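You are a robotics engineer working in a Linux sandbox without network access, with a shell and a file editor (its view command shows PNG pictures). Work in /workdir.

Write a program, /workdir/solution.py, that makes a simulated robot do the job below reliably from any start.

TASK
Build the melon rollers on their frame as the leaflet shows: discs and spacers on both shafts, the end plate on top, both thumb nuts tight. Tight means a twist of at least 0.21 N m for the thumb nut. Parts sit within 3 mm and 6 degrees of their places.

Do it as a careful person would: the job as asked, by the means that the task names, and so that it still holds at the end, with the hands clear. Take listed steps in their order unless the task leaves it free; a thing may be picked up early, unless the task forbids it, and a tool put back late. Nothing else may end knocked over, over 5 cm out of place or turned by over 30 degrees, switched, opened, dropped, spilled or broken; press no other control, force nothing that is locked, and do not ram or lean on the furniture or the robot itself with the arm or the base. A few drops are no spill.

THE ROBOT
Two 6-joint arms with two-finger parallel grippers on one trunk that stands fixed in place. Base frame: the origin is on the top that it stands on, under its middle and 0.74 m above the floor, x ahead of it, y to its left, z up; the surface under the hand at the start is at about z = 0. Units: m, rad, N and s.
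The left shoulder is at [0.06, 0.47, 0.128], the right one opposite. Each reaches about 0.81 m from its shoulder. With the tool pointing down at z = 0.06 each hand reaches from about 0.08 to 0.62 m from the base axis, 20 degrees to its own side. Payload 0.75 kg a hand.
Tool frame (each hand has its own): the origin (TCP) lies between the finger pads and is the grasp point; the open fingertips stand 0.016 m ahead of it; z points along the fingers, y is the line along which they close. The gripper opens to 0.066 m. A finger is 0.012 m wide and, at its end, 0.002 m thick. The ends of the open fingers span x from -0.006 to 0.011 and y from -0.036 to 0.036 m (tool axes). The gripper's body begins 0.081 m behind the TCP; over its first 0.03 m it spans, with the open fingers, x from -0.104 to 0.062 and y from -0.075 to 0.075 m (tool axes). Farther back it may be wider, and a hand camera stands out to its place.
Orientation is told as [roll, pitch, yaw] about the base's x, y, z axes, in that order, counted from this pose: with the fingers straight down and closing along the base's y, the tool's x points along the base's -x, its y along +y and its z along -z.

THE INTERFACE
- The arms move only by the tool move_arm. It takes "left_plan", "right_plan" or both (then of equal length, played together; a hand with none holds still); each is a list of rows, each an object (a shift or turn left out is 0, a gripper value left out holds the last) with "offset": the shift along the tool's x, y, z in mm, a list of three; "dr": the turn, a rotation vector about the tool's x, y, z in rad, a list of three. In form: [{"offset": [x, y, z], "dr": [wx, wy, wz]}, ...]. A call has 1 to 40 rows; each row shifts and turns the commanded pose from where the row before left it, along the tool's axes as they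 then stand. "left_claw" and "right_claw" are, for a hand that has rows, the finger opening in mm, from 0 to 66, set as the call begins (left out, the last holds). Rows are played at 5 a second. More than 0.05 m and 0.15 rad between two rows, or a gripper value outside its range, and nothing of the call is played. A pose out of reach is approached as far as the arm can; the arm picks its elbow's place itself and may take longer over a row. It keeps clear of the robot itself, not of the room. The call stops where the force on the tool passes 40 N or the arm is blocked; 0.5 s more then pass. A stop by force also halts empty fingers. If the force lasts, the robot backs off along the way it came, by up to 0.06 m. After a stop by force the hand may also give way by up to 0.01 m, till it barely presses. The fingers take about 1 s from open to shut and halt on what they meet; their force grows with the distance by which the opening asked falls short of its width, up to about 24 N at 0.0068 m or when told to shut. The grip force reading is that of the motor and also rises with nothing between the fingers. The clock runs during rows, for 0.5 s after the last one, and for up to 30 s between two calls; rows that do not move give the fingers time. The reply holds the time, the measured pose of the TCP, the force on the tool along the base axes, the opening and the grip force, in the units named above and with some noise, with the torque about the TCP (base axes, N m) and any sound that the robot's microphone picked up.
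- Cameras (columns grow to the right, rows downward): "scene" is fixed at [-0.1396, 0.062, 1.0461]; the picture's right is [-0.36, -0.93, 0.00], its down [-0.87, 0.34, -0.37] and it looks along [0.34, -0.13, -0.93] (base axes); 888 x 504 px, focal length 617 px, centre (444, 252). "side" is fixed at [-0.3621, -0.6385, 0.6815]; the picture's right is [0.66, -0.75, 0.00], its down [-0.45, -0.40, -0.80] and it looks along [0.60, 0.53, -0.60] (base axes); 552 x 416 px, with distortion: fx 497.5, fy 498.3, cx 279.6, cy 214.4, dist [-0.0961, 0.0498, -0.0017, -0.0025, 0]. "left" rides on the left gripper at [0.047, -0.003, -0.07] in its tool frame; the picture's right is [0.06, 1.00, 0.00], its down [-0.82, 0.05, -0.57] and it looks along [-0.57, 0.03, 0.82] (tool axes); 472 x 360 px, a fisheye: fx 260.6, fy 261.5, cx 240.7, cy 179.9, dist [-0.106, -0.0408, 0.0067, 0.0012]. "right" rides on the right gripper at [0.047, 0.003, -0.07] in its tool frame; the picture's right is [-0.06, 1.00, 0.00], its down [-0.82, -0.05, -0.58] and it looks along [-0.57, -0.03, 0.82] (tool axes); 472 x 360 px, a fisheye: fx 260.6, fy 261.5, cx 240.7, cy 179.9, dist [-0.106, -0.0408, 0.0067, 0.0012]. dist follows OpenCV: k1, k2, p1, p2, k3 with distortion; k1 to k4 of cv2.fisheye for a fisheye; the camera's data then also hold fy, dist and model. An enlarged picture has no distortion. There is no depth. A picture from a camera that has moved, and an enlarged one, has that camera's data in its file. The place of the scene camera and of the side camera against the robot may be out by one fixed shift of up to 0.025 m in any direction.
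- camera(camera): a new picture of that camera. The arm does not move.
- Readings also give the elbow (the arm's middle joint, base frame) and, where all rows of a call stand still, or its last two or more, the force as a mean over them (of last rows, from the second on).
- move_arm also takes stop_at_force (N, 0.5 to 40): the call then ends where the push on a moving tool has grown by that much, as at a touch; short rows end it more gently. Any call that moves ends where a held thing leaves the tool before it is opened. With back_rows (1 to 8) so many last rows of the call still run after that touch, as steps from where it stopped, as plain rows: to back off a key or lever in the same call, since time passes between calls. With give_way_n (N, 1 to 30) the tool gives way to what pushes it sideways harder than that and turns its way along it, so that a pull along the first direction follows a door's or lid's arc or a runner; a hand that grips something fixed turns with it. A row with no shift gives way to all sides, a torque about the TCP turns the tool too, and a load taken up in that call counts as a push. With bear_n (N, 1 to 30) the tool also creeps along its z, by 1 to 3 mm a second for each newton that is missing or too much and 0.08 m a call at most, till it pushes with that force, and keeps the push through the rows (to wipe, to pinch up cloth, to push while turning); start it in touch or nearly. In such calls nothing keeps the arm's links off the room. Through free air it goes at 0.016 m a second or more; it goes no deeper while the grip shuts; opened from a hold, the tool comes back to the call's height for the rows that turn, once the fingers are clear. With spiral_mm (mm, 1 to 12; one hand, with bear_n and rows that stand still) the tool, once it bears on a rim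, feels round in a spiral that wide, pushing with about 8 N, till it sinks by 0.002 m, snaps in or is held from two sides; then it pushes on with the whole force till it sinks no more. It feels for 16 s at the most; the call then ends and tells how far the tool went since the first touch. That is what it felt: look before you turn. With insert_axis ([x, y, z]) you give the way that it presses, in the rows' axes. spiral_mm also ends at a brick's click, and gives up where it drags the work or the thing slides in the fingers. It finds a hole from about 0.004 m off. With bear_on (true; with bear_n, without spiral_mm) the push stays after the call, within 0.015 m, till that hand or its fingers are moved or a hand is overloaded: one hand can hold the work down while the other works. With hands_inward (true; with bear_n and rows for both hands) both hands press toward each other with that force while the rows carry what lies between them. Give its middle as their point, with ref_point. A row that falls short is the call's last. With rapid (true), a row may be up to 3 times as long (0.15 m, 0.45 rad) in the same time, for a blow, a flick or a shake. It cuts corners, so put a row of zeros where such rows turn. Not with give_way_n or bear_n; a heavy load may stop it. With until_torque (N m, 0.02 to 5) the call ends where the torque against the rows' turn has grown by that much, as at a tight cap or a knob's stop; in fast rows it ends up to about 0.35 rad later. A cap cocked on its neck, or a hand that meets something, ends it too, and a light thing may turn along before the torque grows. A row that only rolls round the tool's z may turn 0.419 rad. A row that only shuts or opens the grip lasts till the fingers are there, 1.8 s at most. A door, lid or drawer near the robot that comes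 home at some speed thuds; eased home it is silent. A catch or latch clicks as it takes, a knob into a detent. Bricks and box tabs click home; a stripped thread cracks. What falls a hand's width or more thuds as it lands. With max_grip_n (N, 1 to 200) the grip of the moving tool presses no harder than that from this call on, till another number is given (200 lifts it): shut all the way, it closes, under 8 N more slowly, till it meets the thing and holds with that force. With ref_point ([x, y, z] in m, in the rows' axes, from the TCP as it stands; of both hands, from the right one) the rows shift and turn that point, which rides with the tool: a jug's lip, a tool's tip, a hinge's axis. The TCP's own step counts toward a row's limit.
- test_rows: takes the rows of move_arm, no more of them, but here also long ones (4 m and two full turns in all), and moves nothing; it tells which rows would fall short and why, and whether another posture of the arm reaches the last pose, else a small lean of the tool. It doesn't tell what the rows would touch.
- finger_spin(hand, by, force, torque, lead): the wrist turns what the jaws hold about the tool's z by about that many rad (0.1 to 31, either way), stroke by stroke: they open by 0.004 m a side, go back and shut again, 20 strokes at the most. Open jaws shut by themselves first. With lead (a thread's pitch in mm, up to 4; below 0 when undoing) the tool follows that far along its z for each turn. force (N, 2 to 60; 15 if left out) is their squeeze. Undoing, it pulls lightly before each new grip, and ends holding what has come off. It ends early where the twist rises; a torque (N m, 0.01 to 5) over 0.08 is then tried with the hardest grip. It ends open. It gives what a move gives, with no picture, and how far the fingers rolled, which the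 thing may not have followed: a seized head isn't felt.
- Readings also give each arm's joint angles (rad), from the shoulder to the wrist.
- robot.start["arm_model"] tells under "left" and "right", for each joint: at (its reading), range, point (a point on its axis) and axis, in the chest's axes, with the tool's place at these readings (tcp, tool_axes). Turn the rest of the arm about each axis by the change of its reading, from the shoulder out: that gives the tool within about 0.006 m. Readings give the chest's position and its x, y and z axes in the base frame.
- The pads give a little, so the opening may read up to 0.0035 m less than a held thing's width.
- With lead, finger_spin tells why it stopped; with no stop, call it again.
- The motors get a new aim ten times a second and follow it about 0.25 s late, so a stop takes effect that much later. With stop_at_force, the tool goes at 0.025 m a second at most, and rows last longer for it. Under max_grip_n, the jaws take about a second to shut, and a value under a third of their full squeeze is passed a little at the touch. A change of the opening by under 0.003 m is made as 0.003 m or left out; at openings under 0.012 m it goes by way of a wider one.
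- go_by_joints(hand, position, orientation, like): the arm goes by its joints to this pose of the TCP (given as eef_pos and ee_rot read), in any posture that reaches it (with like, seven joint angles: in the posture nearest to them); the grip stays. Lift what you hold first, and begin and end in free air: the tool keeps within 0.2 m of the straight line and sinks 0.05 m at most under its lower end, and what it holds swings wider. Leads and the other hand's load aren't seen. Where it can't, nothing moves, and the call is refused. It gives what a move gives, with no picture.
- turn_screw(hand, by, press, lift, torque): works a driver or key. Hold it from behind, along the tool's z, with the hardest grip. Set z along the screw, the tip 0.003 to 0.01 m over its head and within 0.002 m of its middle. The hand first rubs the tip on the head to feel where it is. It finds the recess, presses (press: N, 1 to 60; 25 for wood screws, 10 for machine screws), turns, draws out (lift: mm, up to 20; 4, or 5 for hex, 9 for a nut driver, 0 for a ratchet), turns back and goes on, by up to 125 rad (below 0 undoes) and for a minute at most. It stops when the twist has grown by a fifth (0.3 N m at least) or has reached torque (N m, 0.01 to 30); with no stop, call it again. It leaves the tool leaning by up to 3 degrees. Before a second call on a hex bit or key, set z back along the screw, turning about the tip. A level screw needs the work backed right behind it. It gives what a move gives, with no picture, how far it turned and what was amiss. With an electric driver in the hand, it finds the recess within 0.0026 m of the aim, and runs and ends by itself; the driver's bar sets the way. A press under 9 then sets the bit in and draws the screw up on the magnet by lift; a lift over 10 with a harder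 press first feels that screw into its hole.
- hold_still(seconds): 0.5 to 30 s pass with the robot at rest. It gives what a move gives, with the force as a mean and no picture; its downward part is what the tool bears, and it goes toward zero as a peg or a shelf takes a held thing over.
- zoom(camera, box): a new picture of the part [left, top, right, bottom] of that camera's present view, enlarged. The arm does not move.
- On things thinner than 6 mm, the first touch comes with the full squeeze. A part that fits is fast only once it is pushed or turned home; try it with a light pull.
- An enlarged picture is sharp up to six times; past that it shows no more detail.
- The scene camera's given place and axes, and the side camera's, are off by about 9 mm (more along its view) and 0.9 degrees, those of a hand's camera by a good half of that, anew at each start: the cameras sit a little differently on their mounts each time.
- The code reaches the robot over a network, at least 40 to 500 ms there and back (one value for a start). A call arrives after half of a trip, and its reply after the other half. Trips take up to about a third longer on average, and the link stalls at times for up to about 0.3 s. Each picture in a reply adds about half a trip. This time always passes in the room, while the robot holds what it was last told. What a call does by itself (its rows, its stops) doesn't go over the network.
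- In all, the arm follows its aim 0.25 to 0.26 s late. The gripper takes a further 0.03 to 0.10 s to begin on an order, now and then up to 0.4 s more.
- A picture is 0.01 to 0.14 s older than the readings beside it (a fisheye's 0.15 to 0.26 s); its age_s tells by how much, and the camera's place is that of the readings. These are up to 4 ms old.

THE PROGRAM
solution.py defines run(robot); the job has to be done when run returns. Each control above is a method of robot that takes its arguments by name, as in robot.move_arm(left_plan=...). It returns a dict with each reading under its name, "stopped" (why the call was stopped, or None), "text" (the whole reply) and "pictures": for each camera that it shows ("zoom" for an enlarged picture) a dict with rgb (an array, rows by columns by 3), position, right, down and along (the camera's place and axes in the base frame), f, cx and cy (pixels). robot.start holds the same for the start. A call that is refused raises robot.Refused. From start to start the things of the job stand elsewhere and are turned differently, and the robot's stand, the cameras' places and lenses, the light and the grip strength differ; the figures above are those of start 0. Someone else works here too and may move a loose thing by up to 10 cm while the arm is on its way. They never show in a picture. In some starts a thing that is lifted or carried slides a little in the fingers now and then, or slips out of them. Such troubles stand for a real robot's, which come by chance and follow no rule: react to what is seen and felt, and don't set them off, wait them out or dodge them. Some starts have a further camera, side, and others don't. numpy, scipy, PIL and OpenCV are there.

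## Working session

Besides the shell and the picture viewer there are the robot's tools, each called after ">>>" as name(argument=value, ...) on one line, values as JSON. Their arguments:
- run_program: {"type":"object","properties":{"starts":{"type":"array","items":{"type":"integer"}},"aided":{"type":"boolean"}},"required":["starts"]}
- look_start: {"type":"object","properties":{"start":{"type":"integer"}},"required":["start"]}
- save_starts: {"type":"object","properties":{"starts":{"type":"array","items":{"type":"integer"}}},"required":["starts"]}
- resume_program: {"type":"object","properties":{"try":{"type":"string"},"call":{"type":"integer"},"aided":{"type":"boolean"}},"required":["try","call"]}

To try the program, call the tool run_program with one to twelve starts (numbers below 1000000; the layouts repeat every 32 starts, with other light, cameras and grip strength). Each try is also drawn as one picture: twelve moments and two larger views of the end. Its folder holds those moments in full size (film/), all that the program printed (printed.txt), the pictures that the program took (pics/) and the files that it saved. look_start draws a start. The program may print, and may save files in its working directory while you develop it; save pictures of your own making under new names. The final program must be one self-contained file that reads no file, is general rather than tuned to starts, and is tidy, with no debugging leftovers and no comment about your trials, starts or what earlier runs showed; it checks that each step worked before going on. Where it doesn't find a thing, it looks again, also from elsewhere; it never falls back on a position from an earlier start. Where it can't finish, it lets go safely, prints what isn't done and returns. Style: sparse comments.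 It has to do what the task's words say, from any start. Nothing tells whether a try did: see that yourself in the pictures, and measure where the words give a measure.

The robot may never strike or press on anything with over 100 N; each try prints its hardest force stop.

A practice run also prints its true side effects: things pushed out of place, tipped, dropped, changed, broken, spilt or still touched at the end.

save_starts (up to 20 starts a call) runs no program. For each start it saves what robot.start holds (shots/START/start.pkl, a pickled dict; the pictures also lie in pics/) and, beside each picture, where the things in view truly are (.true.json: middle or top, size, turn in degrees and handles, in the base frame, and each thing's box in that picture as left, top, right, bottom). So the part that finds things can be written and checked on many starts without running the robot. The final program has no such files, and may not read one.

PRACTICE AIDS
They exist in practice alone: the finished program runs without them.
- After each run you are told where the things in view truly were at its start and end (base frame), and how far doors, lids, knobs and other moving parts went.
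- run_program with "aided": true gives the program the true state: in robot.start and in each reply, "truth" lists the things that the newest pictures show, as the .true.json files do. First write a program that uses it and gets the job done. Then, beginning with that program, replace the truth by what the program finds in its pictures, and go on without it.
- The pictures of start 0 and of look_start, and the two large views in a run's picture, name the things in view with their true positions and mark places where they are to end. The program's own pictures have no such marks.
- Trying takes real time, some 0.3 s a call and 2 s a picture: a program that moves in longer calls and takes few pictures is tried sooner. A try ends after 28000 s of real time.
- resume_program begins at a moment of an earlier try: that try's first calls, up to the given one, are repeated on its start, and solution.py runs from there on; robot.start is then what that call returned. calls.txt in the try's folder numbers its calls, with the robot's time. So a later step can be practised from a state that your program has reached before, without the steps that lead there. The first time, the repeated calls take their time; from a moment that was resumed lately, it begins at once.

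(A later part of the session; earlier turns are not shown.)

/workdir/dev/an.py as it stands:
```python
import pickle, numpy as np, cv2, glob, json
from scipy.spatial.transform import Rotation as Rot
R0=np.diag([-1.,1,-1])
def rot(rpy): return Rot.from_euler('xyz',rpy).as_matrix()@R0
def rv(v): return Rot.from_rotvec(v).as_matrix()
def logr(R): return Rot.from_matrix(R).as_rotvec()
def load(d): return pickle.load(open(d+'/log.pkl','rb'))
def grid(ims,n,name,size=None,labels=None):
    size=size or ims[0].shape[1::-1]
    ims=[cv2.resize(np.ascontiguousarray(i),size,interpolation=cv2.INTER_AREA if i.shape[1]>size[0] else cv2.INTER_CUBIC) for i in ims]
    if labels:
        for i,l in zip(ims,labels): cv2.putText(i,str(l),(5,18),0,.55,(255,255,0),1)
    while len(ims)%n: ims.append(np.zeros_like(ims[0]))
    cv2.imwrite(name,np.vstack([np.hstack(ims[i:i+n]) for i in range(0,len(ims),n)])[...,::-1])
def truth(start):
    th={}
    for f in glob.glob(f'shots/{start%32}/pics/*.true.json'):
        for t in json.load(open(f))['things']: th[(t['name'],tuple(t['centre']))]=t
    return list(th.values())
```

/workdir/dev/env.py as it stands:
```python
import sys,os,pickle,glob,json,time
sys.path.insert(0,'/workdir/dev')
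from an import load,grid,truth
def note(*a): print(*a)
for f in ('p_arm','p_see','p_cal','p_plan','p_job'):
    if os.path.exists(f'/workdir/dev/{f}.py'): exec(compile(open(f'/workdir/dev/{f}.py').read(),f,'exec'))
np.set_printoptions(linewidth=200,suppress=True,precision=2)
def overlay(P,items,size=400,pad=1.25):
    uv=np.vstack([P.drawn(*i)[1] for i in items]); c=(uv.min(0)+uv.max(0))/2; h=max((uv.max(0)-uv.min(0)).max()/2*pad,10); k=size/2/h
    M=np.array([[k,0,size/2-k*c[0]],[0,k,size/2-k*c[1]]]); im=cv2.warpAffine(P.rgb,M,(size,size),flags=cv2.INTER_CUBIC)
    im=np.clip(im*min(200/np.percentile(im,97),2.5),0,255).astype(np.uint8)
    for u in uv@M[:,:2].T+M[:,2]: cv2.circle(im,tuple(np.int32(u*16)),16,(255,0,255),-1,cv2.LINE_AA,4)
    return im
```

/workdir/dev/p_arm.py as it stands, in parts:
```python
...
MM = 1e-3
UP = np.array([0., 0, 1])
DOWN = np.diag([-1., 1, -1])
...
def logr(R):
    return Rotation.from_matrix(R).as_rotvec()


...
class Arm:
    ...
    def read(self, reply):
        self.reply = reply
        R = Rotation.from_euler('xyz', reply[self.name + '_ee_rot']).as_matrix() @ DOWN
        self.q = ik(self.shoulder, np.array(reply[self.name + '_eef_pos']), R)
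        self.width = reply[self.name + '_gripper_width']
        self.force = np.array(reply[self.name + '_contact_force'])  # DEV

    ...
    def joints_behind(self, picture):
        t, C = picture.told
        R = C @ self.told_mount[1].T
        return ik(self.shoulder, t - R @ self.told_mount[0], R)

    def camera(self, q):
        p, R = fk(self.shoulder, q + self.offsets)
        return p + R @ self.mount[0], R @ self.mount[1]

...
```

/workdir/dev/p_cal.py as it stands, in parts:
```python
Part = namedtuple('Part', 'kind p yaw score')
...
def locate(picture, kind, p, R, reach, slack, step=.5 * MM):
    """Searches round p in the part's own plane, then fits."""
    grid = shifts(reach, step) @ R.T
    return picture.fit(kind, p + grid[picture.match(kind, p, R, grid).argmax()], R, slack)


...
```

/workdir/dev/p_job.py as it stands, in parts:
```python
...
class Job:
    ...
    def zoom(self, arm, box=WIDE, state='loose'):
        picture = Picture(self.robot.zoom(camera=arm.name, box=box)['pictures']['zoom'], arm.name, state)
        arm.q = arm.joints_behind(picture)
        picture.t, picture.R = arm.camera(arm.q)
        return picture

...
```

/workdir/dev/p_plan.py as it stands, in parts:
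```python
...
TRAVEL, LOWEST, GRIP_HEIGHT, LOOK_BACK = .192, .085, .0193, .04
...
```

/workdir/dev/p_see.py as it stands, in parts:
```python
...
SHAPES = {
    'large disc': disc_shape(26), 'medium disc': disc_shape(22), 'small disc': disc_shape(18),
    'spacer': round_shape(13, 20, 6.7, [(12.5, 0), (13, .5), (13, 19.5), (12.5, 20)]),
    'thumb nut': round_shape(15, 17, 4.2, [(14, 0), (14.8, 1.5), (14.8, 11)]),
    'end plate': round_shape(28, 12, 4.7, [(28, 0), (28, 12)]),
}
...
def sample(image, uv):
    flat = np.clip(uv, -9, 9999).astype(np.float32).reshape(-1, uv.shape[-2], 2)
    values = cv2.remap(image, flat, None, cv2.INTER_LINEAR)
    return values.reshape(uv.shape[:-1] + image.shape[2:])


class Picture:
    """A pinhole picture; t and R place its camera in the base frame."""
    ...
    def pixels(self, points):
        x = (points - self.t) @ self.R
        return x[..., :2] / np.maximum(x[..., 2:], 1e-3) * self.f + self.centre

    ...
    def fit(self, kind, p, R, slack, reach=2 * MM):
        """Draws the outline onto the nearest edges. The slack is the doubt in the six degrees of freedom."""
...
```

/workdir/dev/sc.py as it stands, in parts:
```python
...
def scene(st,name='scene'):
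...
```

```bash
cd /workdir; cut -c1-200 runs/018_start0/log.txt | grep -v "^[0-9]* \(grip\|at\|close\|map\|cal\) "
```

```text
56 frame 0.7073605 [ 0.2 -0.   0. ] 90.0
56 pick 108.2 end plate right [320.6 -42.2  12. ] lean 0 cost 1.2
69 put [100. -80.  12.]
76 STEP 0 ('large disc', 0) 154.4
76 pick 154.4 large disc right [  69.2 -316.9   17. ] lean 0 cost 0.0
89 stub 0 [ 0.1 -0.3  2.4] 0.37
90 held large disc [ 1.2  0.2 -5.3] [-0.   0.1  0. ] 0.56
96 lower [1.8 0.7 0.6] [2.  6.1 2. ]
102 lower [2.3 2.2 9.7] [ 2.8  8.  13.2]
103 spiral [  0.7   0.9 -63.8] stopped in row 3 (right hand): it sank and bears again, or is held from two sides; the commanded pose is now the measured one
103 down [ 0.   0.  -1.4] [-3.  -5.5 -3. ]
107 stub 0 [ 1.2  0.4 -2.4] 0.69
107 seated large disc 0 [-0.8 -0.9  2.1] [ 0.  -0.1 -0. ] 0.86 ['large disc']
107 STEP 1 ('large disc', 1) 208.3
107 pick 58.0 large disc left [183.5 230.6  17. ] lean 0 cost 0.0
125 stub 1 [-0.6 -2.1 -4.2] 0.66
126 held large disc [ 1.1 -0.3 -2.5] [ 0.  -0.1  0. ] 0.55
132 lower [-0.5  1.7 -3.7] [-1.8  6.7 -6.9]
138 lower [-0.9  1.8 10.5] [-3.2  7.5  2.9]
139 spiral [  0.8  -1.2 -57.5] None
140 down [ 0.1 -0.1 -1.6] [-1.6  2.7 -0.6]
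144 stub 1 [ 0.3  0.1 -3.7] 0.78
144 seated large disc 1 [ 0.6  0.4 -0.1] [-0.1 -0.  -0. ] 0.88 ['large disc']
144 STEP 2 ('medium disc', 0) 272.2
144 pick 212.5 medium disc right [ 154.2 -343.3   17. ] lean 0 cost 0.0
156 stub 0 [-0.2 -1.2  3.5] 0.48
157 held medium disc [ 0.2  0.  -2.4] [-0.  -0.1 -0. ] 0.52
162 lower [ 0.1  0.6 -0.2] [ 0.7  1.7 -1. ]
165 lower [-0.1  0.5  0.7] [-2.7 -2.8 -3.7]
166 down [-0.3  0.5 -1. ] [ 5.3 10.2  1.8]
170 stub 0 [ 0.7  1.4 -2.3] 0.76
170 seated medium disc 0 [-0.7 -0.5  2.8] [0.1 0.  0. ] 0.86 ['medium disc']
170 STEP 3 ('medium disc', 1) 314.6
170 pick 276.6 medium disc left [251.5 116.6  17. ] lean 0 cost 0.0
184 stub 1 [-0.1  0.1 -1.1] 0.72
185 held medium disc [ 2.2 -0.1 -4.6] [-0.  -0.1 -0. ] 0.4
185 SETBACK [337.3, 318.8] the part sits badly in the fingers
185 put [120.  60.  17.]
194 stub 1 [ 0.5 -0.3 -2.9] 0.74
194 seated medium disc 1 [-2.6  1.8 21.8] [-0.2 -0.2  0. ] 0.83 ['large disc']
194 pick 351.9 medium disc left [120.  60.  17.] lean 0 cost 0.0
206 stub 1 [-0.4  0.4 -1.5] 0.69
207 held medium disc [ 1.7 -0.5 -2.1] [0. 0. 0.] 0.49
213 lower [ 0.8 -0.4  0.6] [-0.8  5.3 -4.3]
218 lower [-0.  -1.2  3.5] [ 3.4 -8.9  2.9]
219 down [ 0.5 -1.7  2.4] [  3.6 -11.4   2.8]
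223 stub 1 [ 0.4 -0.6 -2. ] 0.75
223 seated medium disc 1 [-0.3  0.1  3.2] [-0.1 -0.   0. ] 0.86 ['medium disc']
223 STEP 4 ('small disc', 0) 392.9
223 pick 318.8 small disc right [ 234.8 -235.5   17. ] lean 0 cost 0.0
240 stub 0 [-0.4 -1.2  1.5] 0.64
241 held small disc [ 1.5  0.  -3.1] [-0.  0.  0.] 0.43
246 lower [-0.3 -1.5 -2.1] [-3.  -4.9 -7.5]
252 lower [-0.7  0.3 -0.9] [-0.5  1.2 -1.4]
253 down [-1.   0.2 -2.1] [-1.4  0.7 -3. ]
257 stub 0 [-0.1  0.9 -2.2] 0.75
257 seated small disc 0 [-0.4 -0.6  2.8] [ 0.2  0.  -0. ] 0.81 ['small disc']
257 STEP 5 ('small disc', 1) 444.2
257 pick 397.3 small disc left [353.5 148.1  17. ] lean 0 cost 0.0
270 stub 1 [-0.2  0.9 -0.5] 0.71
271 held small disc [ 2.2 -0.1  0.3] [ 0.  0. -0.] 0.41
277 lower [ 0.9 -0.6  1.2] [ 2.5 -7.9  2.4]
283 lower [-0.3 -1.4  9.9] [-1.3  4.1  1.3]
284 spiral [  0.1  -1.4 -50.7] stopped in row 3 (left hand): it sank and bears again, or is held from two sides; the commanded pose is now the measured one
285 down [-0.2 -0.   9.8] [-3.4 11.2 -4.8]
289 stub 1 [ 0.  -1.1 -3.9] 0.68
289 seated small disc 1 [0.2 0.1 4.7] [ 0.8 -0.6 -0. ] 0.61 ['small disc']
289 pick 448.4 small disc right [ 354.8 -489.7   17. ] lean 0 cost 0.0
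303 stub 1 [1.9 2.2 4. ] 0.44
304 held small disc [ 0.6  0.1 -3.1] [-0. -0. -0.] 0.47
310 lower [-1.  -0.3  0.8] [ -3.7 -12.   -6.8]
316 lower [-0.   0.7  3.7] [-3.1 -4.  -2.3]
317 down [-0.3  0.8 -1.4] [0.9 5.1 0.2]
321 stub 1 [ 0.1  0.7 -1.8] 0.53
321 seated small disc 1 [-0.6 -1.1 11.9] [0.7 0.  0. ] 0.43 ['small disc']
321 pick 548.5 small disc right [ 238.5 -166.6   17. ] lean 31 cost 3.2
332 put [340. -80.  17.]
339 pick 575.1 small disc right [340. -80.  17.] lean 0 cost 0.0
346 noticed small disc [ 347.4 -156.7   17. ] 1.6244739144475855
346 SETBACK [504.2, 583.3] the part is no longer there
346 pick 583.3 small disc right [ 347.4 -156.7   17. ] lean 0 cost 0.0
359 stub 1 [-0.1 -0.6  1.5] 0.58
360 held small disc [ 0.6 -0.1 -1.3] [-0. -0.  0.] 0.48
366 lower [-0.3 -0.5  1.4] [ -4.7 -12.   -5.8]
372 lower [-0.1  0.6  2.2] [-3.5 -6.4 -1.9]
373 down [-0.6  0.2 13.3] [-3.  -6.8 11.4]
377 stub 1 [ 0.1 -0.  -1.1] 0.77
377 seated small disc 1 [-0.8 -0.4 -2.7] [-0.1 -0.5 -0. ] 0.3 ['small disc']
```

```bash
cd /workdir; cat runs/018_start0/pics/089_zoom.json; ls runs/018_start0/pics | grep png | sed -n 28,60p | tr '\n' ' '; cat >> dev/env.py <<'E'
class Fake: pass
def job_of(run,k=0):
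    d=glob.glob(f'/workdir/runs/{run}_*')[0]; f=sorted(glob.glob(d+'/state*.pkl'))[k]
    s=pickle.load(open(f,'rb')); r=Fake(); r.start=s['start']; job=Job(r); job.dir=d
    job.todo, job.scene, job.colours = s['todo'], s['scene'], s['colours']
    for a, e in zip(job.arms, s['arms']): a.__dict__.update(e)
    job.table.__dict__.update(s['table'], arms=job.arms, parts=[Part(*p) for p in s['table']['parts']])
    return job
def pic_of(job,call,state='loose'):
    f=f'{job.dir}/pics/{call:03d}_zoom'; d=json.load(open(f+'.json')); d['rgb']=cv2.imread(f+'.png')[...,::-1].copy()
    d={k:(np.array(v) if isinstance(v,list) else v) for k,v in d.items()}
    P=Picture(d,'?',state)
    best=min(job.arms,key=lambda a:abs(a.joints_behind(P)[3])); P.camera=best.name; P.arm=best; P.q=best.joints_behind(P); P.t,P.R=best.camera(P.q); P.raw=d['rgb']
    return P
E
```

```text
{"position": [0.0971, -0.1251, 0.2605], "right": [-0.9984, 0.0521, -0.0212], "down": [0.0308, 0.822, 0.5686], "along": [0.0471, 0.567, -0.8224], "f": 200.1, "cx": 238.6, "cy": 354.3, "age_s": 0.175}059_zoom.png 061_zoom.png 064_zoom.png 066_zoom.png 069_zoom.png 074_zoom.png 077_zoom.png 089_zoom.png 097_zoom.png 100_zoom.png 110_zoom.png 111_zoom.png 130_zoom.png 134_zoom.png 137_zoom.png 150_zoom.png 151_zoom.png 172_zoom.png 175_zoom.png 179_zoom.png 185_zoom.png 186_zoom.png 201_zoom.png 204_zoom.png 207_zoom.png 216_zoom.png 217_zoom.png 219_zoom.png 227_zoom.png 229_zoom.png 232_zoom.png 239_zoom.png 240_zoom.png 
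```

```bash
cd /workdir; sed -n 86,96p runs/018_start0/calls.txt; python - <<'E'
s=open('dev/env.py').read()
s=s.replace("""    f=f'{job.dir}/pics/{call:03d}_zoom';""","""    zs=[int(l.split()[0]) for l in open(job.dir+'/calls.txt') if l.split()[-1]=='zoom']; fs=sorted(glob.glob(job.dir+'/pics/*zoom.png'),key=lambda f:int(f.split('/')[-1].split('_')[0]))
    f=fs[zs.index(call)-len(zs)+len(fs)][:-4];""")
s+='''def lines(job,tag): return [l.split() for l in open(job.dir+'/log.txt') if l.split()[1]==tag]
'''
open('dev/env.py','w').write(s)
E
cat > tmp/t13.py <<'E'
exec(open('/workdir/dev/env.py').read())
job=job_of(sys.argv[1]); ims=[]
for l in lines(job,'held')[:12]:
    kind=l[2]+' '+l[3] if l[2]!='spacer' else 'spacer'
    P=pic_of(job,int(l[0]),'held'); a=P.arm; P.t,P.R=DOWN@a.mount[0],DOWN@a.mount[1]
    top,ax,sc=locate(P,kind,(SHAPES[kind].height-GRIP_HEIGHT)*UP,np.eye(3),6*MM,[2*MM,MM,2*MM,.005,.005,.02])
    print(l[0],kind,a.name,top*1e3,sc); ims.append(overlay(P,[(kind,top,ax)],440,1.15))
grid(ims[:9],3,'tmp/a.png')
E
python tmp/t13.py 018
```

```text
86 167.6 s move_arm
87 170.2 s move_arm
88 173.4 s move_arm
89 173.5 s zoom
90 173.7 s zoom
91 175.2 s move_arm
92 176.4 s move_arm
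93 177.6 s move_arm
94 178.8 s move_arm
95 180.0 s move_arm
96 182.4 s move_arm
90 large disc left [ 4.69  3.5  -4.01] 0.5912719150489528
126 large disc right [-2.3  -3.28 -4.34] 0.5872539282685569
157 medium disc left [ 3.26  3.26 -0.85] 0.5091470859182612
185 medium disc right [-1.66 -3.56 -5.86] 0.5140128032734806
207 medium disc right [-1.66 -3.44 -4.13] 0.5237679282428321
241 small disc left [ 4.66  3.39 -1.74] 0.43121235073660524
271 small disc right [-0.98 -3.17 -1.92] 0.43015307568538247
304 small disc left [ 3.68  3.32 -1.38] 0.48013507659036275
360 small disc right [ 0.64 -0.08 -1.27] 0.48162870504282307
```

View /workdir/tmp/a.png

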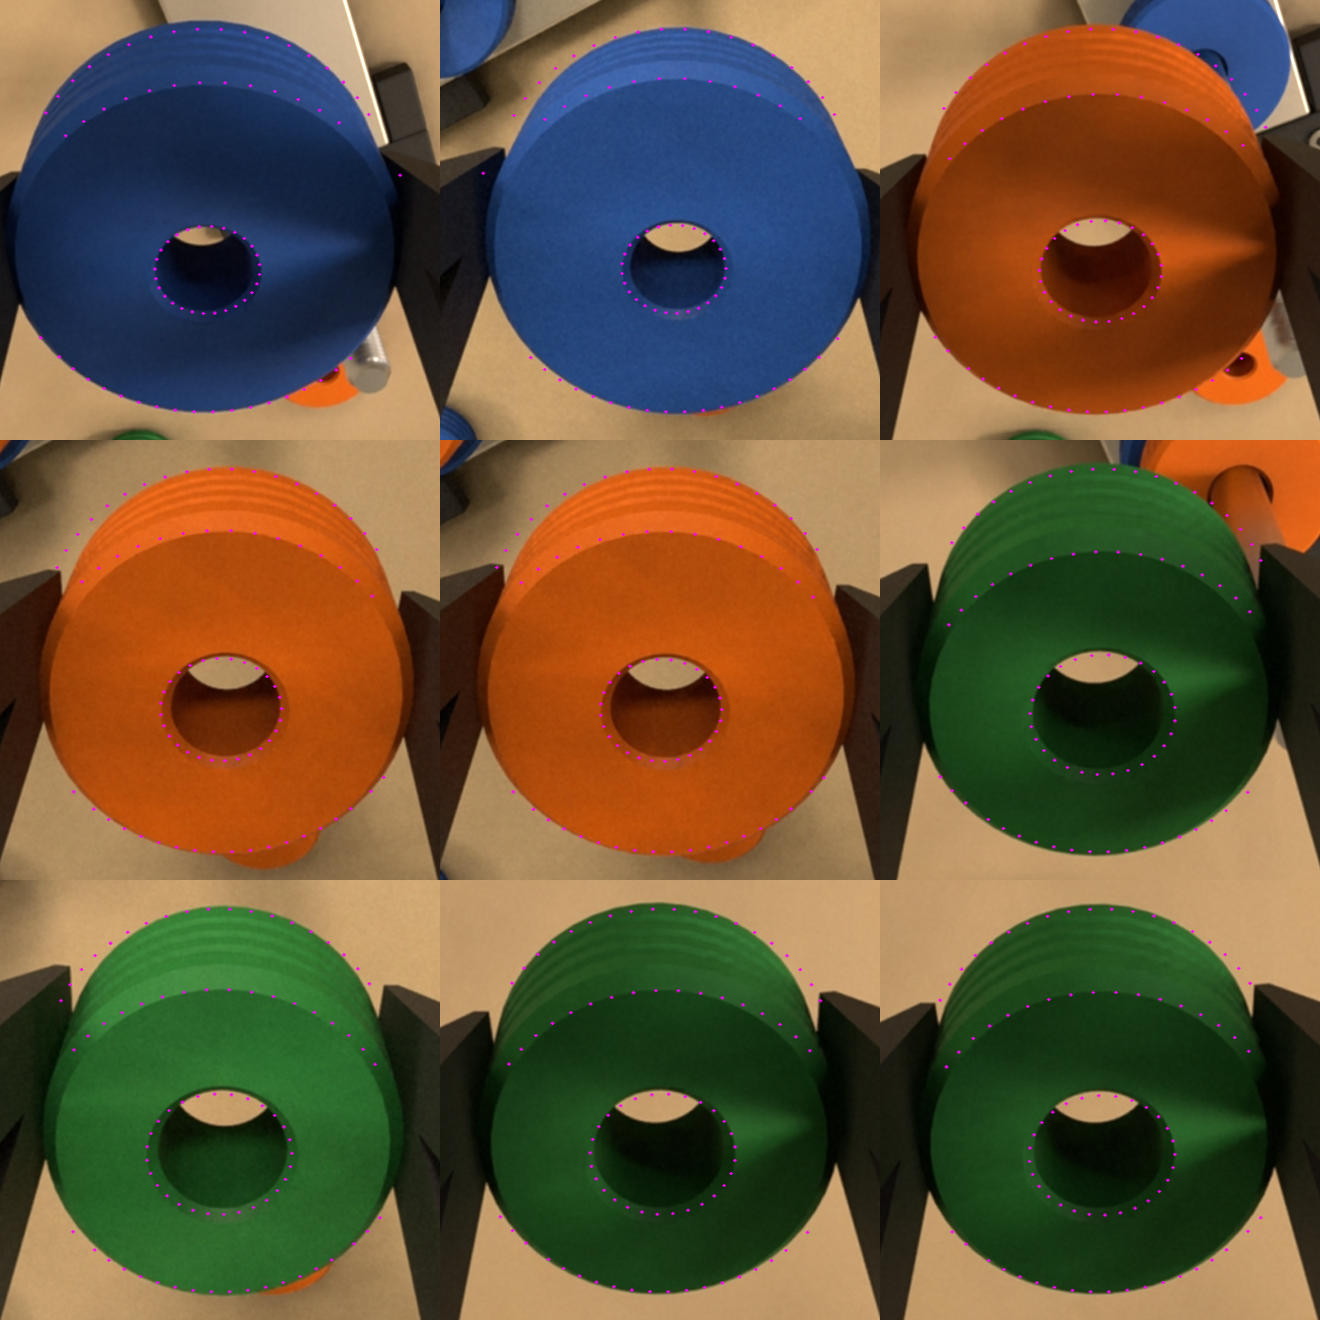

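```bash
cd /workdir; python - <<'E'
s=open('dev/env.py').read()
s=s.replace("best=min(job.arms,key=lambda a:abs(a.joints_behind(P)[3]));","best=min(job.arms,key=lambda a:abs(a.joints_behind(P)[3]+a.offsets[3])) if name is None else job.arms[name=='right'];").replace("def pic_of(job,call,state='loose'):","def pic_of(job,call,state='loose',name=None):")
s+='''def arm_at(job,call): return [[w for w in l if w in ('left','right')][0] for l in lines(job,'pick') if int(l[0])<call][-1]
'''
open('dev/env.py','w').write(s)
E
sed -i "s/P=pic_of(job,int(l\[0\]),'held')/P=pic_of(job,int(l[0]),'held',arm_at(job,int(l[0])))/" tmp/t13.py; python tmp/t13.py 018
```

```text
90 large disc right [ 1.21  0.23 -5.33] 0.559105961735194
126 large disc left [ 1.13 -0.35 -2.5 ] 0.5486678520782701
157 medium disc right [ 0.16  0.05 -2.43] 0.5155803940425828
185 medium disc left [ 2.24 -0.12 -4.65] 0.3986416263968383
207 medium disc left [ 1.7  -0.49 -2.14] 0.48893269003225087
241 small disc right [ 1.47  0.   -3.14] 0.4267277060279304
271 small disc left [ 2.23 -0.11  0.27] 0.4135173549824319
304 small disc right [ 0.62  0.06 -3.11] 0.46587702797248953
360 small disc right [ 0.64 -0.08 -1.27] 0.48162870504282307
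```

View /workdir/tmp/a.png

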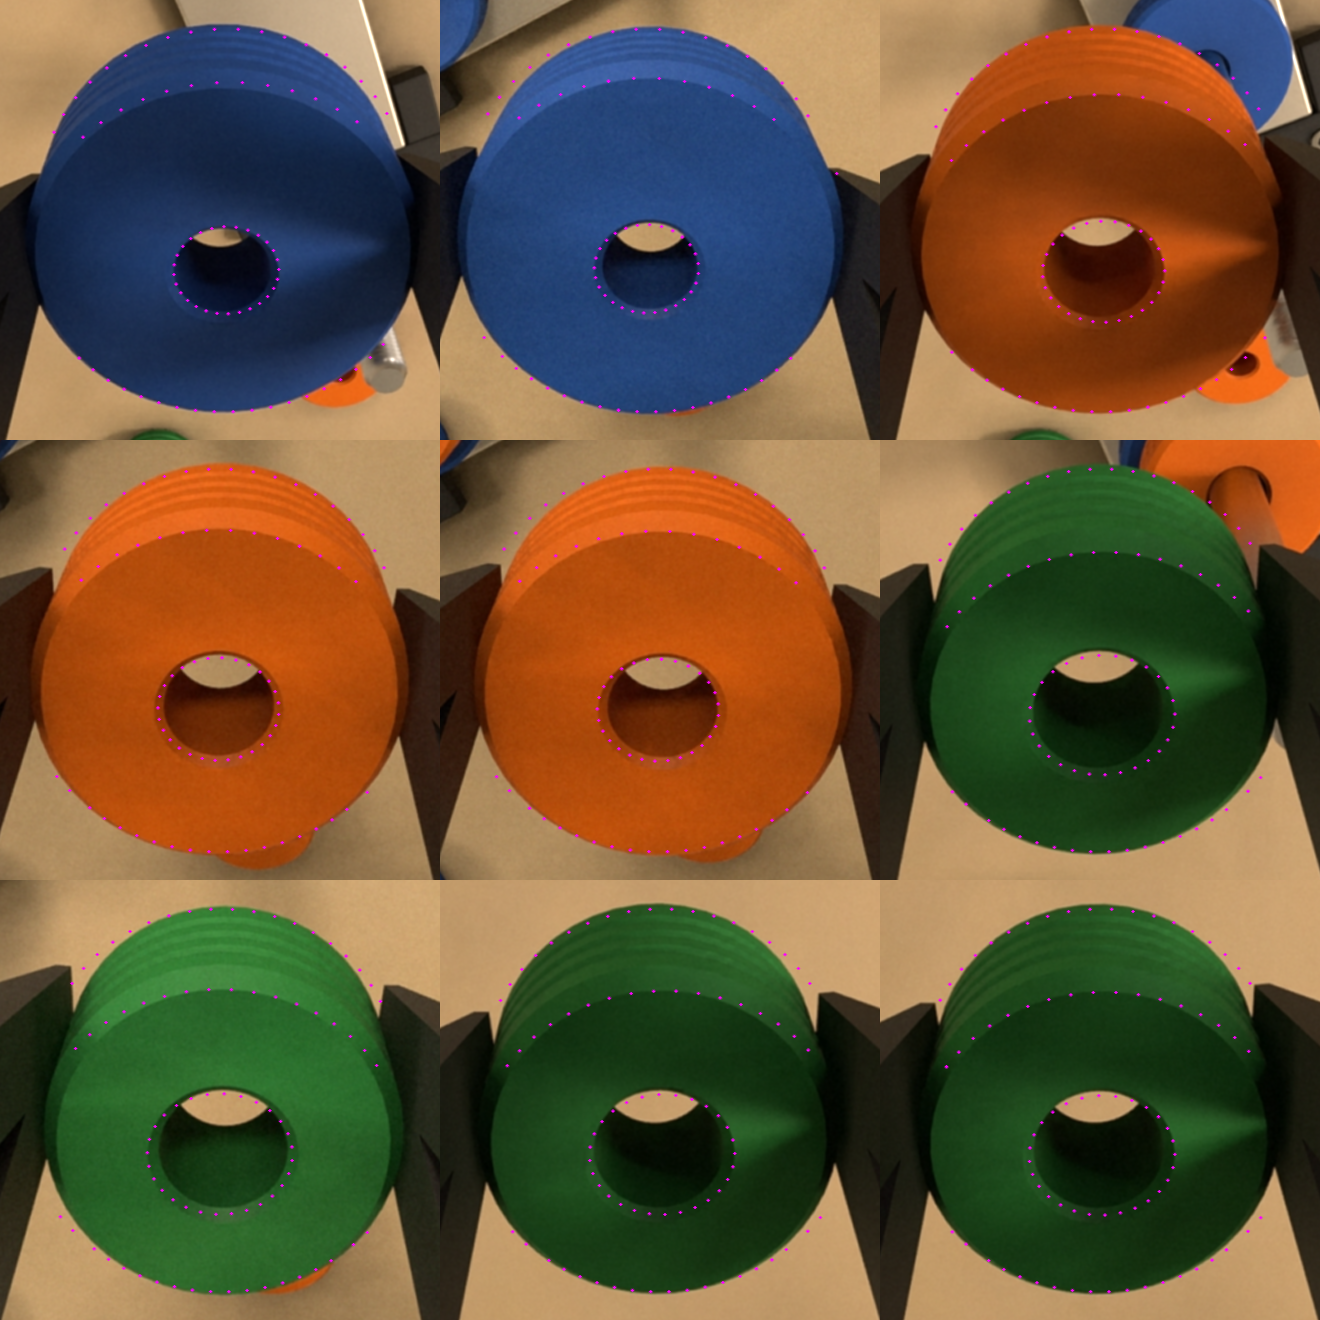

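```bash
cd /workdir; cat > tmp/t13.py <<'E'
exec(open('/workdir/dev/env.py').read())
job=job_of(sys.argv[1]); ims=[]
for l in lines(job,'held')[:12]:
    kind=l[2]+' '+l[3] if l[2]!='spacer' else 'spacer'
    P=pic_of(job,int(l[0]),'held',arm_at(job,int(l[0]))); a=P.arm; P.t,P.R=DOWN@a.mount[0],DOWN@a.mount[1]
    top,ax=(SHAPES[kind].height-GRIP_HEIGHT)*UP,np.eye(3)
    top,ax,sc=locate(P,kind,top,ax,6*MM,[3*MM,2*MM,4*MM,.03,.1,.02])
    for i in range(3): top,ax,sc=P.fit(kind,top,ax,[3*MM,2*MM,4*MM,.03,.1,.02])
    print(l[0],kind,a.name,top*1e3,np.degrees(logr(ax)),sc,P.f,P.centre,P.rgb.shape); ims.append(overlay(P,[(kind,top,ax)],440,1.15))
for a in job.arms: print(a.mount[0]*1e3,a.told_mount[0]*1e3,np.degrees(logr(a.mount[1]@a.told_mount[1].T)),a.mount[1][:,2])
grid(ims[:6],3,'tmp/a.png')
E
python tmp/t13.py 018
```

```text
90 large disc right [ 1.83  0.24 -5.92] [-0.95  0.66  0.02] 0.6579480434625892 574.0 [214.1 287.7] (472, 472, 3)
126 large disc left [ 1.73 -0.36 -3.88] [ 1.36 -2.25  0.02] 0.6162752514554465 562.9 [240.4 312.5] (472, 472, 3)
157 medium disc right [ 0.99  0.13 -4.04] [-2.05 -2.32 -0.06] 0.6678729985182685 661.2 [210.8 283.5] (472, 472, 3)
185 medium disc left [ 2.56  0.49 -5.54] [-1.96 -2.08 -0.02] 0.6240926222967407 650.8 [239.2 311. ] (472, 472, 3)
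207 medium disc left [ 2.27 -0.46 -3.19] [ 1.42 -2.26  0.03] 0.5891935175726994 650.8 [239.2 311. ] (472, 472, 3)
241 small disc right [ 1.89  0.05 -3.87] [-2.67 -1.14 -0.03] 0.46861406657801474 785.1 [207.9 277.9] (472, 472, 3)
271 small disc left [ 3.05 -0.26 -1.07] [ 2.23 -2.31  0.05] 0.44739978586055223 774.2 [239.5 312.5] (472, 472, 3)
304 small disc right [ 1.04  0.18 -3.9 ] [-2.06 -1.23 -0.03] 0.4738702556394642 785.1 [207.9 277.9] (472, 472, 3)
360 small disc right [ 1.03  0.02 -1.99] [-2.69 -1.32 -0.03] 0.4928804581520826 785.1 [207.9 277.9] (472, 472, 3)
[ 47.17  -2.24 -73.84] [ 46.48  -2.17 -69.9 ] [0.24 0.21 0.08] [-0.57  0.03  0.82]
[ 50.49   0.47 -71.72] [ 47.29   2.55 -70.51] [0.13 0.17 0.11] [-0.57 -0.04  0.82]
```

View /workdir/tmp/a.png

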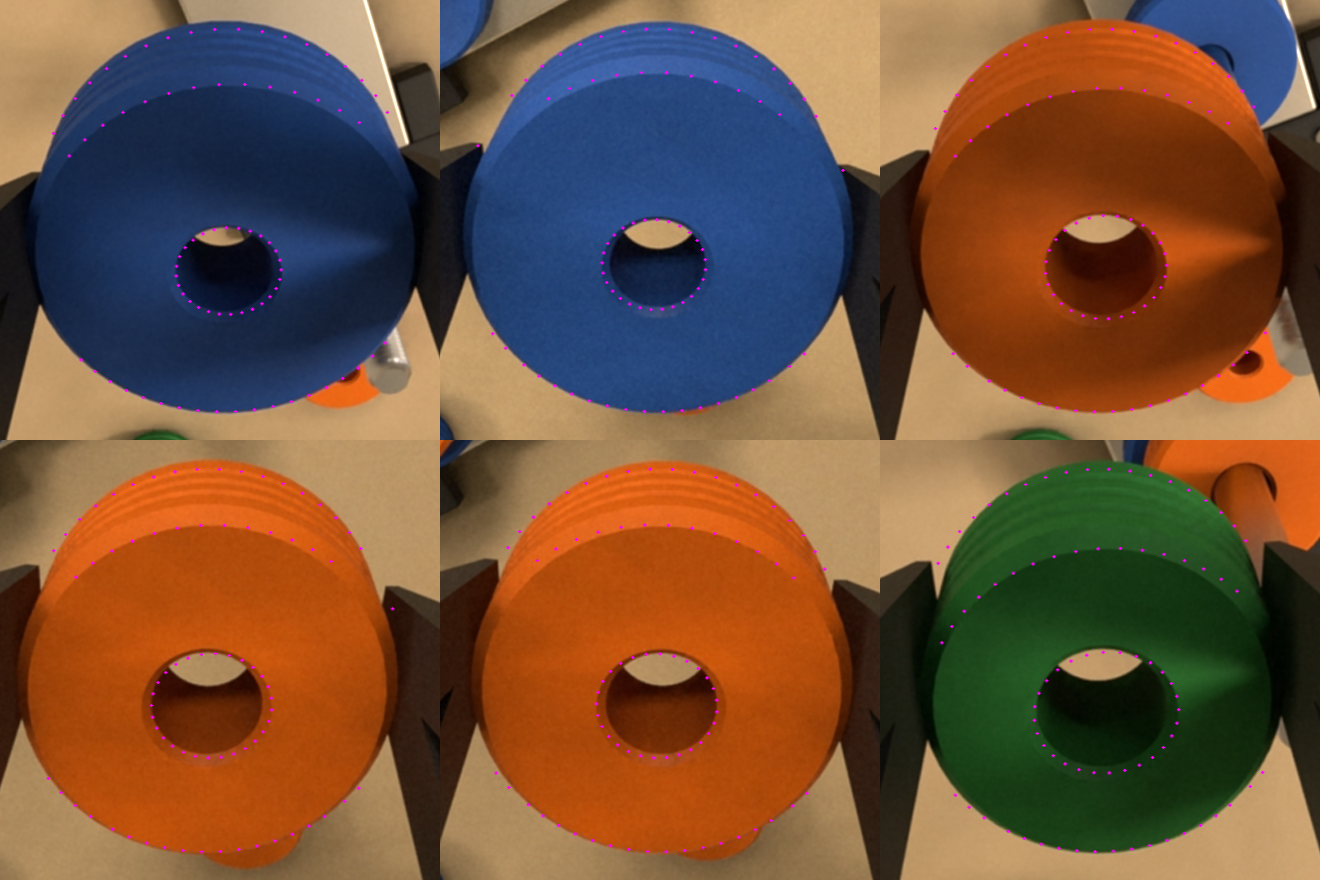

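```bash
cd /workdir; cat > tmp/t14.py <<'E'
exec(open('/workdir/dev/env.py').read())
job=job_of('018'); ims=[]
for call,kind in ((207,'medium disc'),(271,'small disc')):
    P=pic_of(job,call,'held',arm_at(job,call)); a=P.arm; P.t,P.R=DOWN@a.mount[0],DOWN@a.mount[1]
    # rectify onto the plane of the top face, 0.08 mm per pixel
    x,y=np.meshgrid(np.arange(-28,28,.08),np.arange(-28,28,.08))
    pts=np.stack([-y,-x,0*x-2.3],-1)*MM
    im=sample(P.raw.astype(np.float32),P.pixels(pts)); im=np.uint8(np.clip(im*1.4,0,255))
    for r in (SHAPES[kind].radius*1e3-1.6,6.4,7.2): cv2.circle(im,(350,350),int(r/.08),(255,255,255),1)
    ims.append(im)
grid(ims,2,'tmp/a.png')
E
python tmp/t14.py; python - <<'E'
import json,glob
t=json.load(open(glob.glob('/workdir/shots/0/pics/*scene.true.json')[0]))
for x in t['things']: print(x['name'],x.get('size'))
E
```

```text
large disc [0.052, 0.052, 0.017]
large disc [0.052, 0.052, 0.017]
medium disc [0.044, 0.044, 0.017]
medium disc [0.044, 0.044, 0.017]
small disc [0.036, 0.036, 0.017]
small disc [0.036, 0.036, 0.017]
spacer sleeve [0.026, 0.026, 0.02]
spacer sleeve [0.026, 0.026, 0.02]
small disc [0.036, 0.036, 0.017]
small disc [0.036, 0.036, 0.017]
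medium disc [0.044, 0.044, 0.017]
medium disc [0.044, 0.044, 0.017]
large disc [0.052, 0.052, 0.017]
large disc [0.052, 0.052, 0.017]
end plate [0.156, 0.056, 0.012]
thumb nut [0.03, 0.03, 0.017]
```

View /workdir/tmp/a.png

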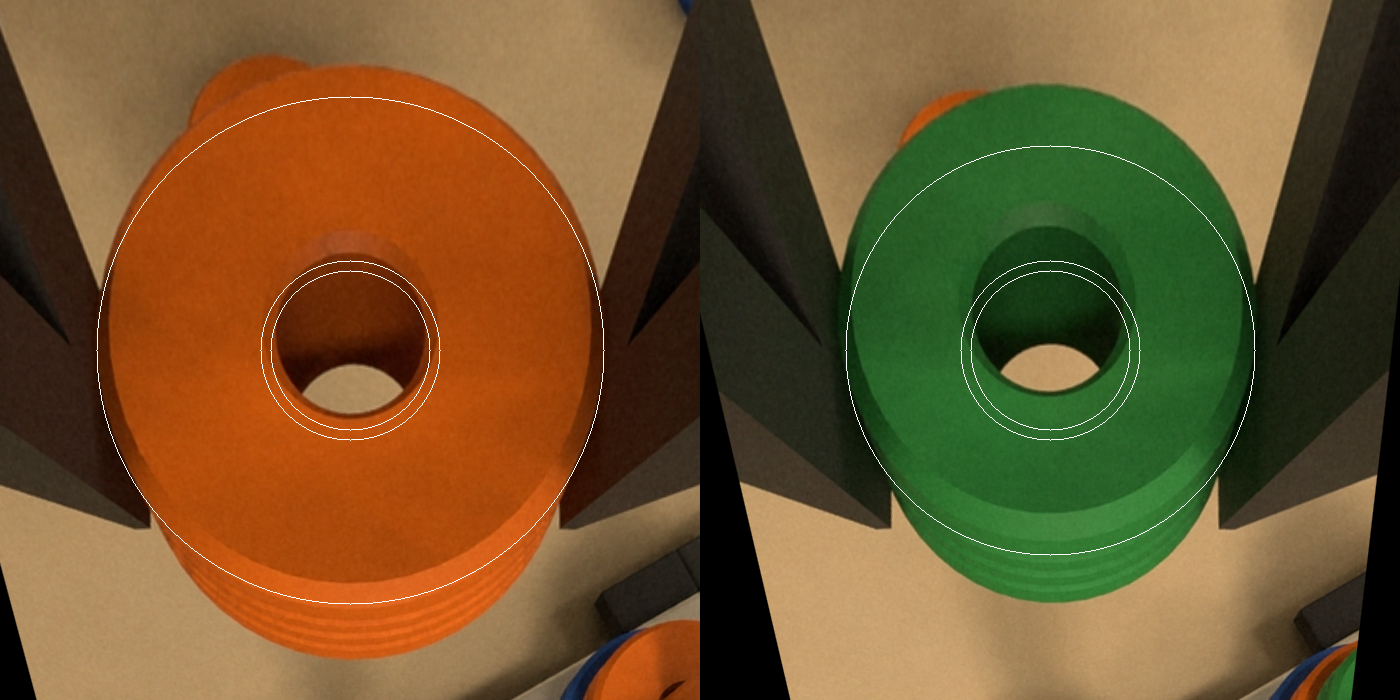

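```bash
cd /workdir; for d in runs/00[7-9]* runs/010*; do echo $d; grep -v "^z\|^palm" $d/printed.txt | cut -c1-120 | head -14; done
```

```text
runs/007_start0
 t 1.0 p [ 274.  -118.3  194.2] err [ 4.   1.7 -5.8] [-0.8  0.6  0.1] F [6.5, 13.5, 4.0] w 0.066 0.0 
plain t 62.2 p [ 273.3 -120.8  197.7] err [ 3.3 -0.8 -2.3] [0.  0.1 0. ] F [1.1, 2.8, 0.5] w 0.066 0.2 
 t 63.4 p [ 272.  -216.2  148.9] err [ 2.   3.8 -1.1] [-0.3  0.4  0.2] F [7.5, 9.5, 2.1] w 0.066 0.1 
 t 64.6 p [ 268.9 -124.9  197.4] err [-1.1 -4.9 -2.6] [ 0.6 -0.1  0.1] F [-5.8, -10.9, -6.5] w 0.066 0.1 
left t 65.4 p [318.5 176.7 219.5] err [ 1.4 -1.2 -7.6] [0.7 0.7 0. ] F [9.8, -11.7, 5.7] w 0.066 0.0 
after left t 126.5 p [ 269.1 -121.5  197.6] err [-0.9 -1.5 -2.4] [ 0.4 -0.1  0.2] F [-0.7, -0.7, -0.3] w 0.066 0.1 
 t 127.7 p [ 269.9 -217.1  146. ] err [-0.1  2.9 -4. ] [-0.3  0.4  0.2] F [7.0, 10.3, 3.0] w 0.066 0.2 
 t 128.9 p [ 268.8 -122.7  201.4] err [-1.2 -2.7  1.4] [ 0.6 -0.1  0.1] F [-6.4, -10.7, -6.8] w 0.066 0.0 
again t 190.1 p [ 269.5 -119.5  201.4] err [-0.5  0.5  1.4] [ 0.3 -0.1  0.3] F [0.1, -0.5, 0.2] w 0.066 0.1 
gbj t 191.3 p [ 270.  -217.2  191.5] err [ 0.   2.8 -8.5] [-1.3  1.  -0.1] F [7.2, 10.3, 4.9] w 0.066 0.0 
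time: 191.3
left_eef_pos: [0.3173, 0.1793, 0.2259]
left_ee_rot: [0.011, 0.007, -0.002]
left_contact_force: [-1.2, 0.5, -0.5]
runs/008_start0
[-0.7  0.2 -2.7] [-0.1  0.9 -1.8] [ 0.2  0.1 -0.2] [ 0.   0.1 -0.1] [-0.5 -0.2 -0.6] [ 0.7  0.6 -0.4]
[-0.4 -2.1  1.5] [ 0.6  1.1 -0.9] [ 0.7  1.9 -0.7] [-0.1 -0.1 -0.5] [-0.7  0.   1. ] [-0.6 -0.6 -2.3]
[0.9 1.4 1.3] [ 0.2 -0.5 -1.1] [ 0.1 -0.7 -1.9] [-0.4 -1.1 -1.1] [0.2 0.  1.6] [-0.8  1.2  1.7]
[ 1.5 -0.9  2.3] [-0.7  1.2  0.4] [-1.1  0.6 -1.4] [-0.8  1.1  1. ] [-0.2  0.6 -3.3] [-0.1  0.4 -1.2]
[[ 0.2 -9.4 14.8  1.7 -9.2  1.4]
 [ 1.  -0.3 -2.8  1.1 -3.2 -0.3]]
down t 58.9 [ 395.8 -235.1   19.8] ('err', [-0.2, -0.1, 0.8]) [ 0.1  0.  -0. ] F [ 2.2  0.2 -1.5] w 0.066 0.0  
grip t 60.6 [ 395.7 -235.2   19.9]   F [-2.4 -0.3 -1.1] w 0.0 17.4  
grip t 61.8 [ 395.7 -235.2   20. ]   F [-1.6 -0.5 -2.9] w 0.0 17.0  
lift t 63.5 [ 394.5 -236.4   98.8]   F [ 3.6  2.1 -1.2] w 0.0 17.3  
{'name': 'large disc', 'centre': [0.377, -0.164, 0.009], 'size': [0.052, 0.052, 0.017], 'yaw': -75.0, 'tilt': 0, 'foot_t
above t 75.2 [225.1 -94.  187.8] ('err', [0.4, 0.0, 0.8]) [-0.   0.1 -0.3] F [1.9 4.2 0.4] w 0.0 17.5  
{'name': 'large disc', 'centre': [0.377, -0.164, 0.009], 'size': [0.052, 0.052, 0.017], 'yaw': -75.0, 'tilt': 0, 'foot_t
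{'name': 'large disc', 'centre': [0.377, -0.164, 0.009], 'size': [0.052, 0.052, 0.017], 'yaw': -75.0, 'tilt': 0, 'foot_t
runs/009_start0
grip t 12.6 [ 396.9 -234.4   19.8]   F [3.8 2.5 0.9] w 0.0463 22.1  
[ -0.6  -0.8 -11.1] 0
[ -2.1  -0.7 -11.7] 1
spiral t 37.3 [226.7 -92.3  81.3]   F [-2.4 -6.5 -2.5] w 0.0494 23.5 stopped in row 3 (right hand): it sank and bears ag

[225. -93.  69.]
open t 47.7 [226.2 -92.9  81.3]   F [-2.1 -6.4 -2.6] w 0.0624 0.2  
['stopped', 'text', 'time', 'chest position', 'chest axes', 'truth', 'pictures']
[225. -93.  21.] 0
grip t 58.1 [411.6 -85.8  18.2]   F [1.4 1.4 1. ] w 0.0399 23.3  
[-0.1 -1.2 -9.9] 0
[ -0.9  -1.  -10.1] 0
spiral t 80.1 [226.2 -92.2  92.4]   F [-0.7 -0.2  7.7] w 0.043 24.5  
nce the first touch: [0.0007, 0.0025, -0.062]
runs/010_start0
(array([ 0.3, -0. ,  0. ]), -84.0, 0)
grip t 16.9 [320.3 -41.   19.2]   F [-0.3 -0.2  0.3] w 0.0557 24.1  
lift t 19.3 [321.8 -41.7 182.8]   F [ -4.7  -8.5 -10. ] w 0.0557 24.3  
[ -1.8  -1.3 -12.8] (-84.0, 1)
above t 25.9 [226.5 -48.8 187.2] ('err', [-0.8, -0.5, 1.2]) [ 0.1  0.1 -0.1] F [ 1.2  4.1 -2.1] w 0.0557 24.1  
[225. -49. 174.] (-90.0, 0)
on t 28.5 [227.4 -48.7 168.4] ('err', [0.1, -0.4, 0.4]) [-0.   0.3 -0. ] F [-1.4 -1.6 -6.1] w 0.0557 23.7  
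[226. -50. 155.] (-90.0, 0)
seat t 31.1 [227.2 -49.1 155.6] ('err', [-0.1, -0.8, 3.6]) [ 0.2  0.  -0.1] F [ 4.4 11.3  6.3] w 0.0557 24.1  
[226. -50. 142.] (-90.0, 0)
[226. -50. 142.] (-90.0, 0)
grip t 45.7 [ 340.  -348.7   19.1]   F [4.5 1.2 2.4] w 0.0291 23.5  
on t 59.7 [227.4 -92.5 175.1] ('err', [0.9, 0.1, 1.1]) [-0.4 -0.   0.1] F [2.  6.2 9.2] w 0.0291 24.1  
spin t 86.3 [226.9 -92.8 176. ]   F [-1.9 -0.4 -0.5] w 0.0284 18.5 the arm has no room for the strokes 
```

```bash
cd /workdir; cat runs/018_start0/pics/111_zoom.json; echo; cat > tmp/t15.py <<'E'
exec(open('/workdir/dev/env.py').read())
job=job_of('018'); a=job.arms[1]; ims=[]
s,L=load('runs/009_start0')
for l in [l for l in L if l['tag']=='above'][1:3]:
    P=Picture(l['pic'],'right'); P.t,P.R=DOWN@a.mount[0],DOWN@a.mount[1]; print({k:v for k,v in l['pic'].items() if k!='rgb'},l['pic']['rgb'].shape)
    x,y=np.meshgrid(np.arange(-28,28,.08),np.arange(-28,28,.08))
    pts=np.stack([-y,-x,0*x-2.3],-1)*MM
    im=sample(P.rgb,P.pixels(pts)); im=np.uint8(np.clip(im*1.4,0,255))
    for r in (20.4,16.4,6.4,7.2): cv2.circle(im,(350,350),int(r/.08),(255,255,255),1)
    ims.append(im)
grid(ims,2,'tmp/a.png')
E
python tmp/t15.py
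```

```text
{"position": [0.2205, -0.0982, 0.2599], "right": [-0.9195, 0.3923, -0.0219], "down": [0.3114, 0.7616, 0.5684], "along": [0.2396, 0.5158, -0.8225], "f": 574.0, "cx": 214.6, "cy": 288.2, "age_s": 0.191}
{'position': array([ 0.18, -0.09,  0.26]), 'right': array([ 0.05,  1.  , -0.  ]), 'down': array([ 0.81, -0.04,  0.59]), 'along': array([ 0.59, -0.03, -0.81]), 'f': 338.3, 'cx': 237.7, 'cy': 317.2, 'age_s': 0.171} (472, 472, 3)
{'position': array([ 0.18, -0.09,  0.26]), 'right': array([ 0.05,  1.  , -0.01]), 'down': array([ 0.81, -0.04,  0.59]), 'along': array([ 0.59, -0.04, -0.81]), 'f': 338.3, 'cx': 237.7, 'cy': 317.2, 'age_s': 0.166} (472, 472, 3)
```

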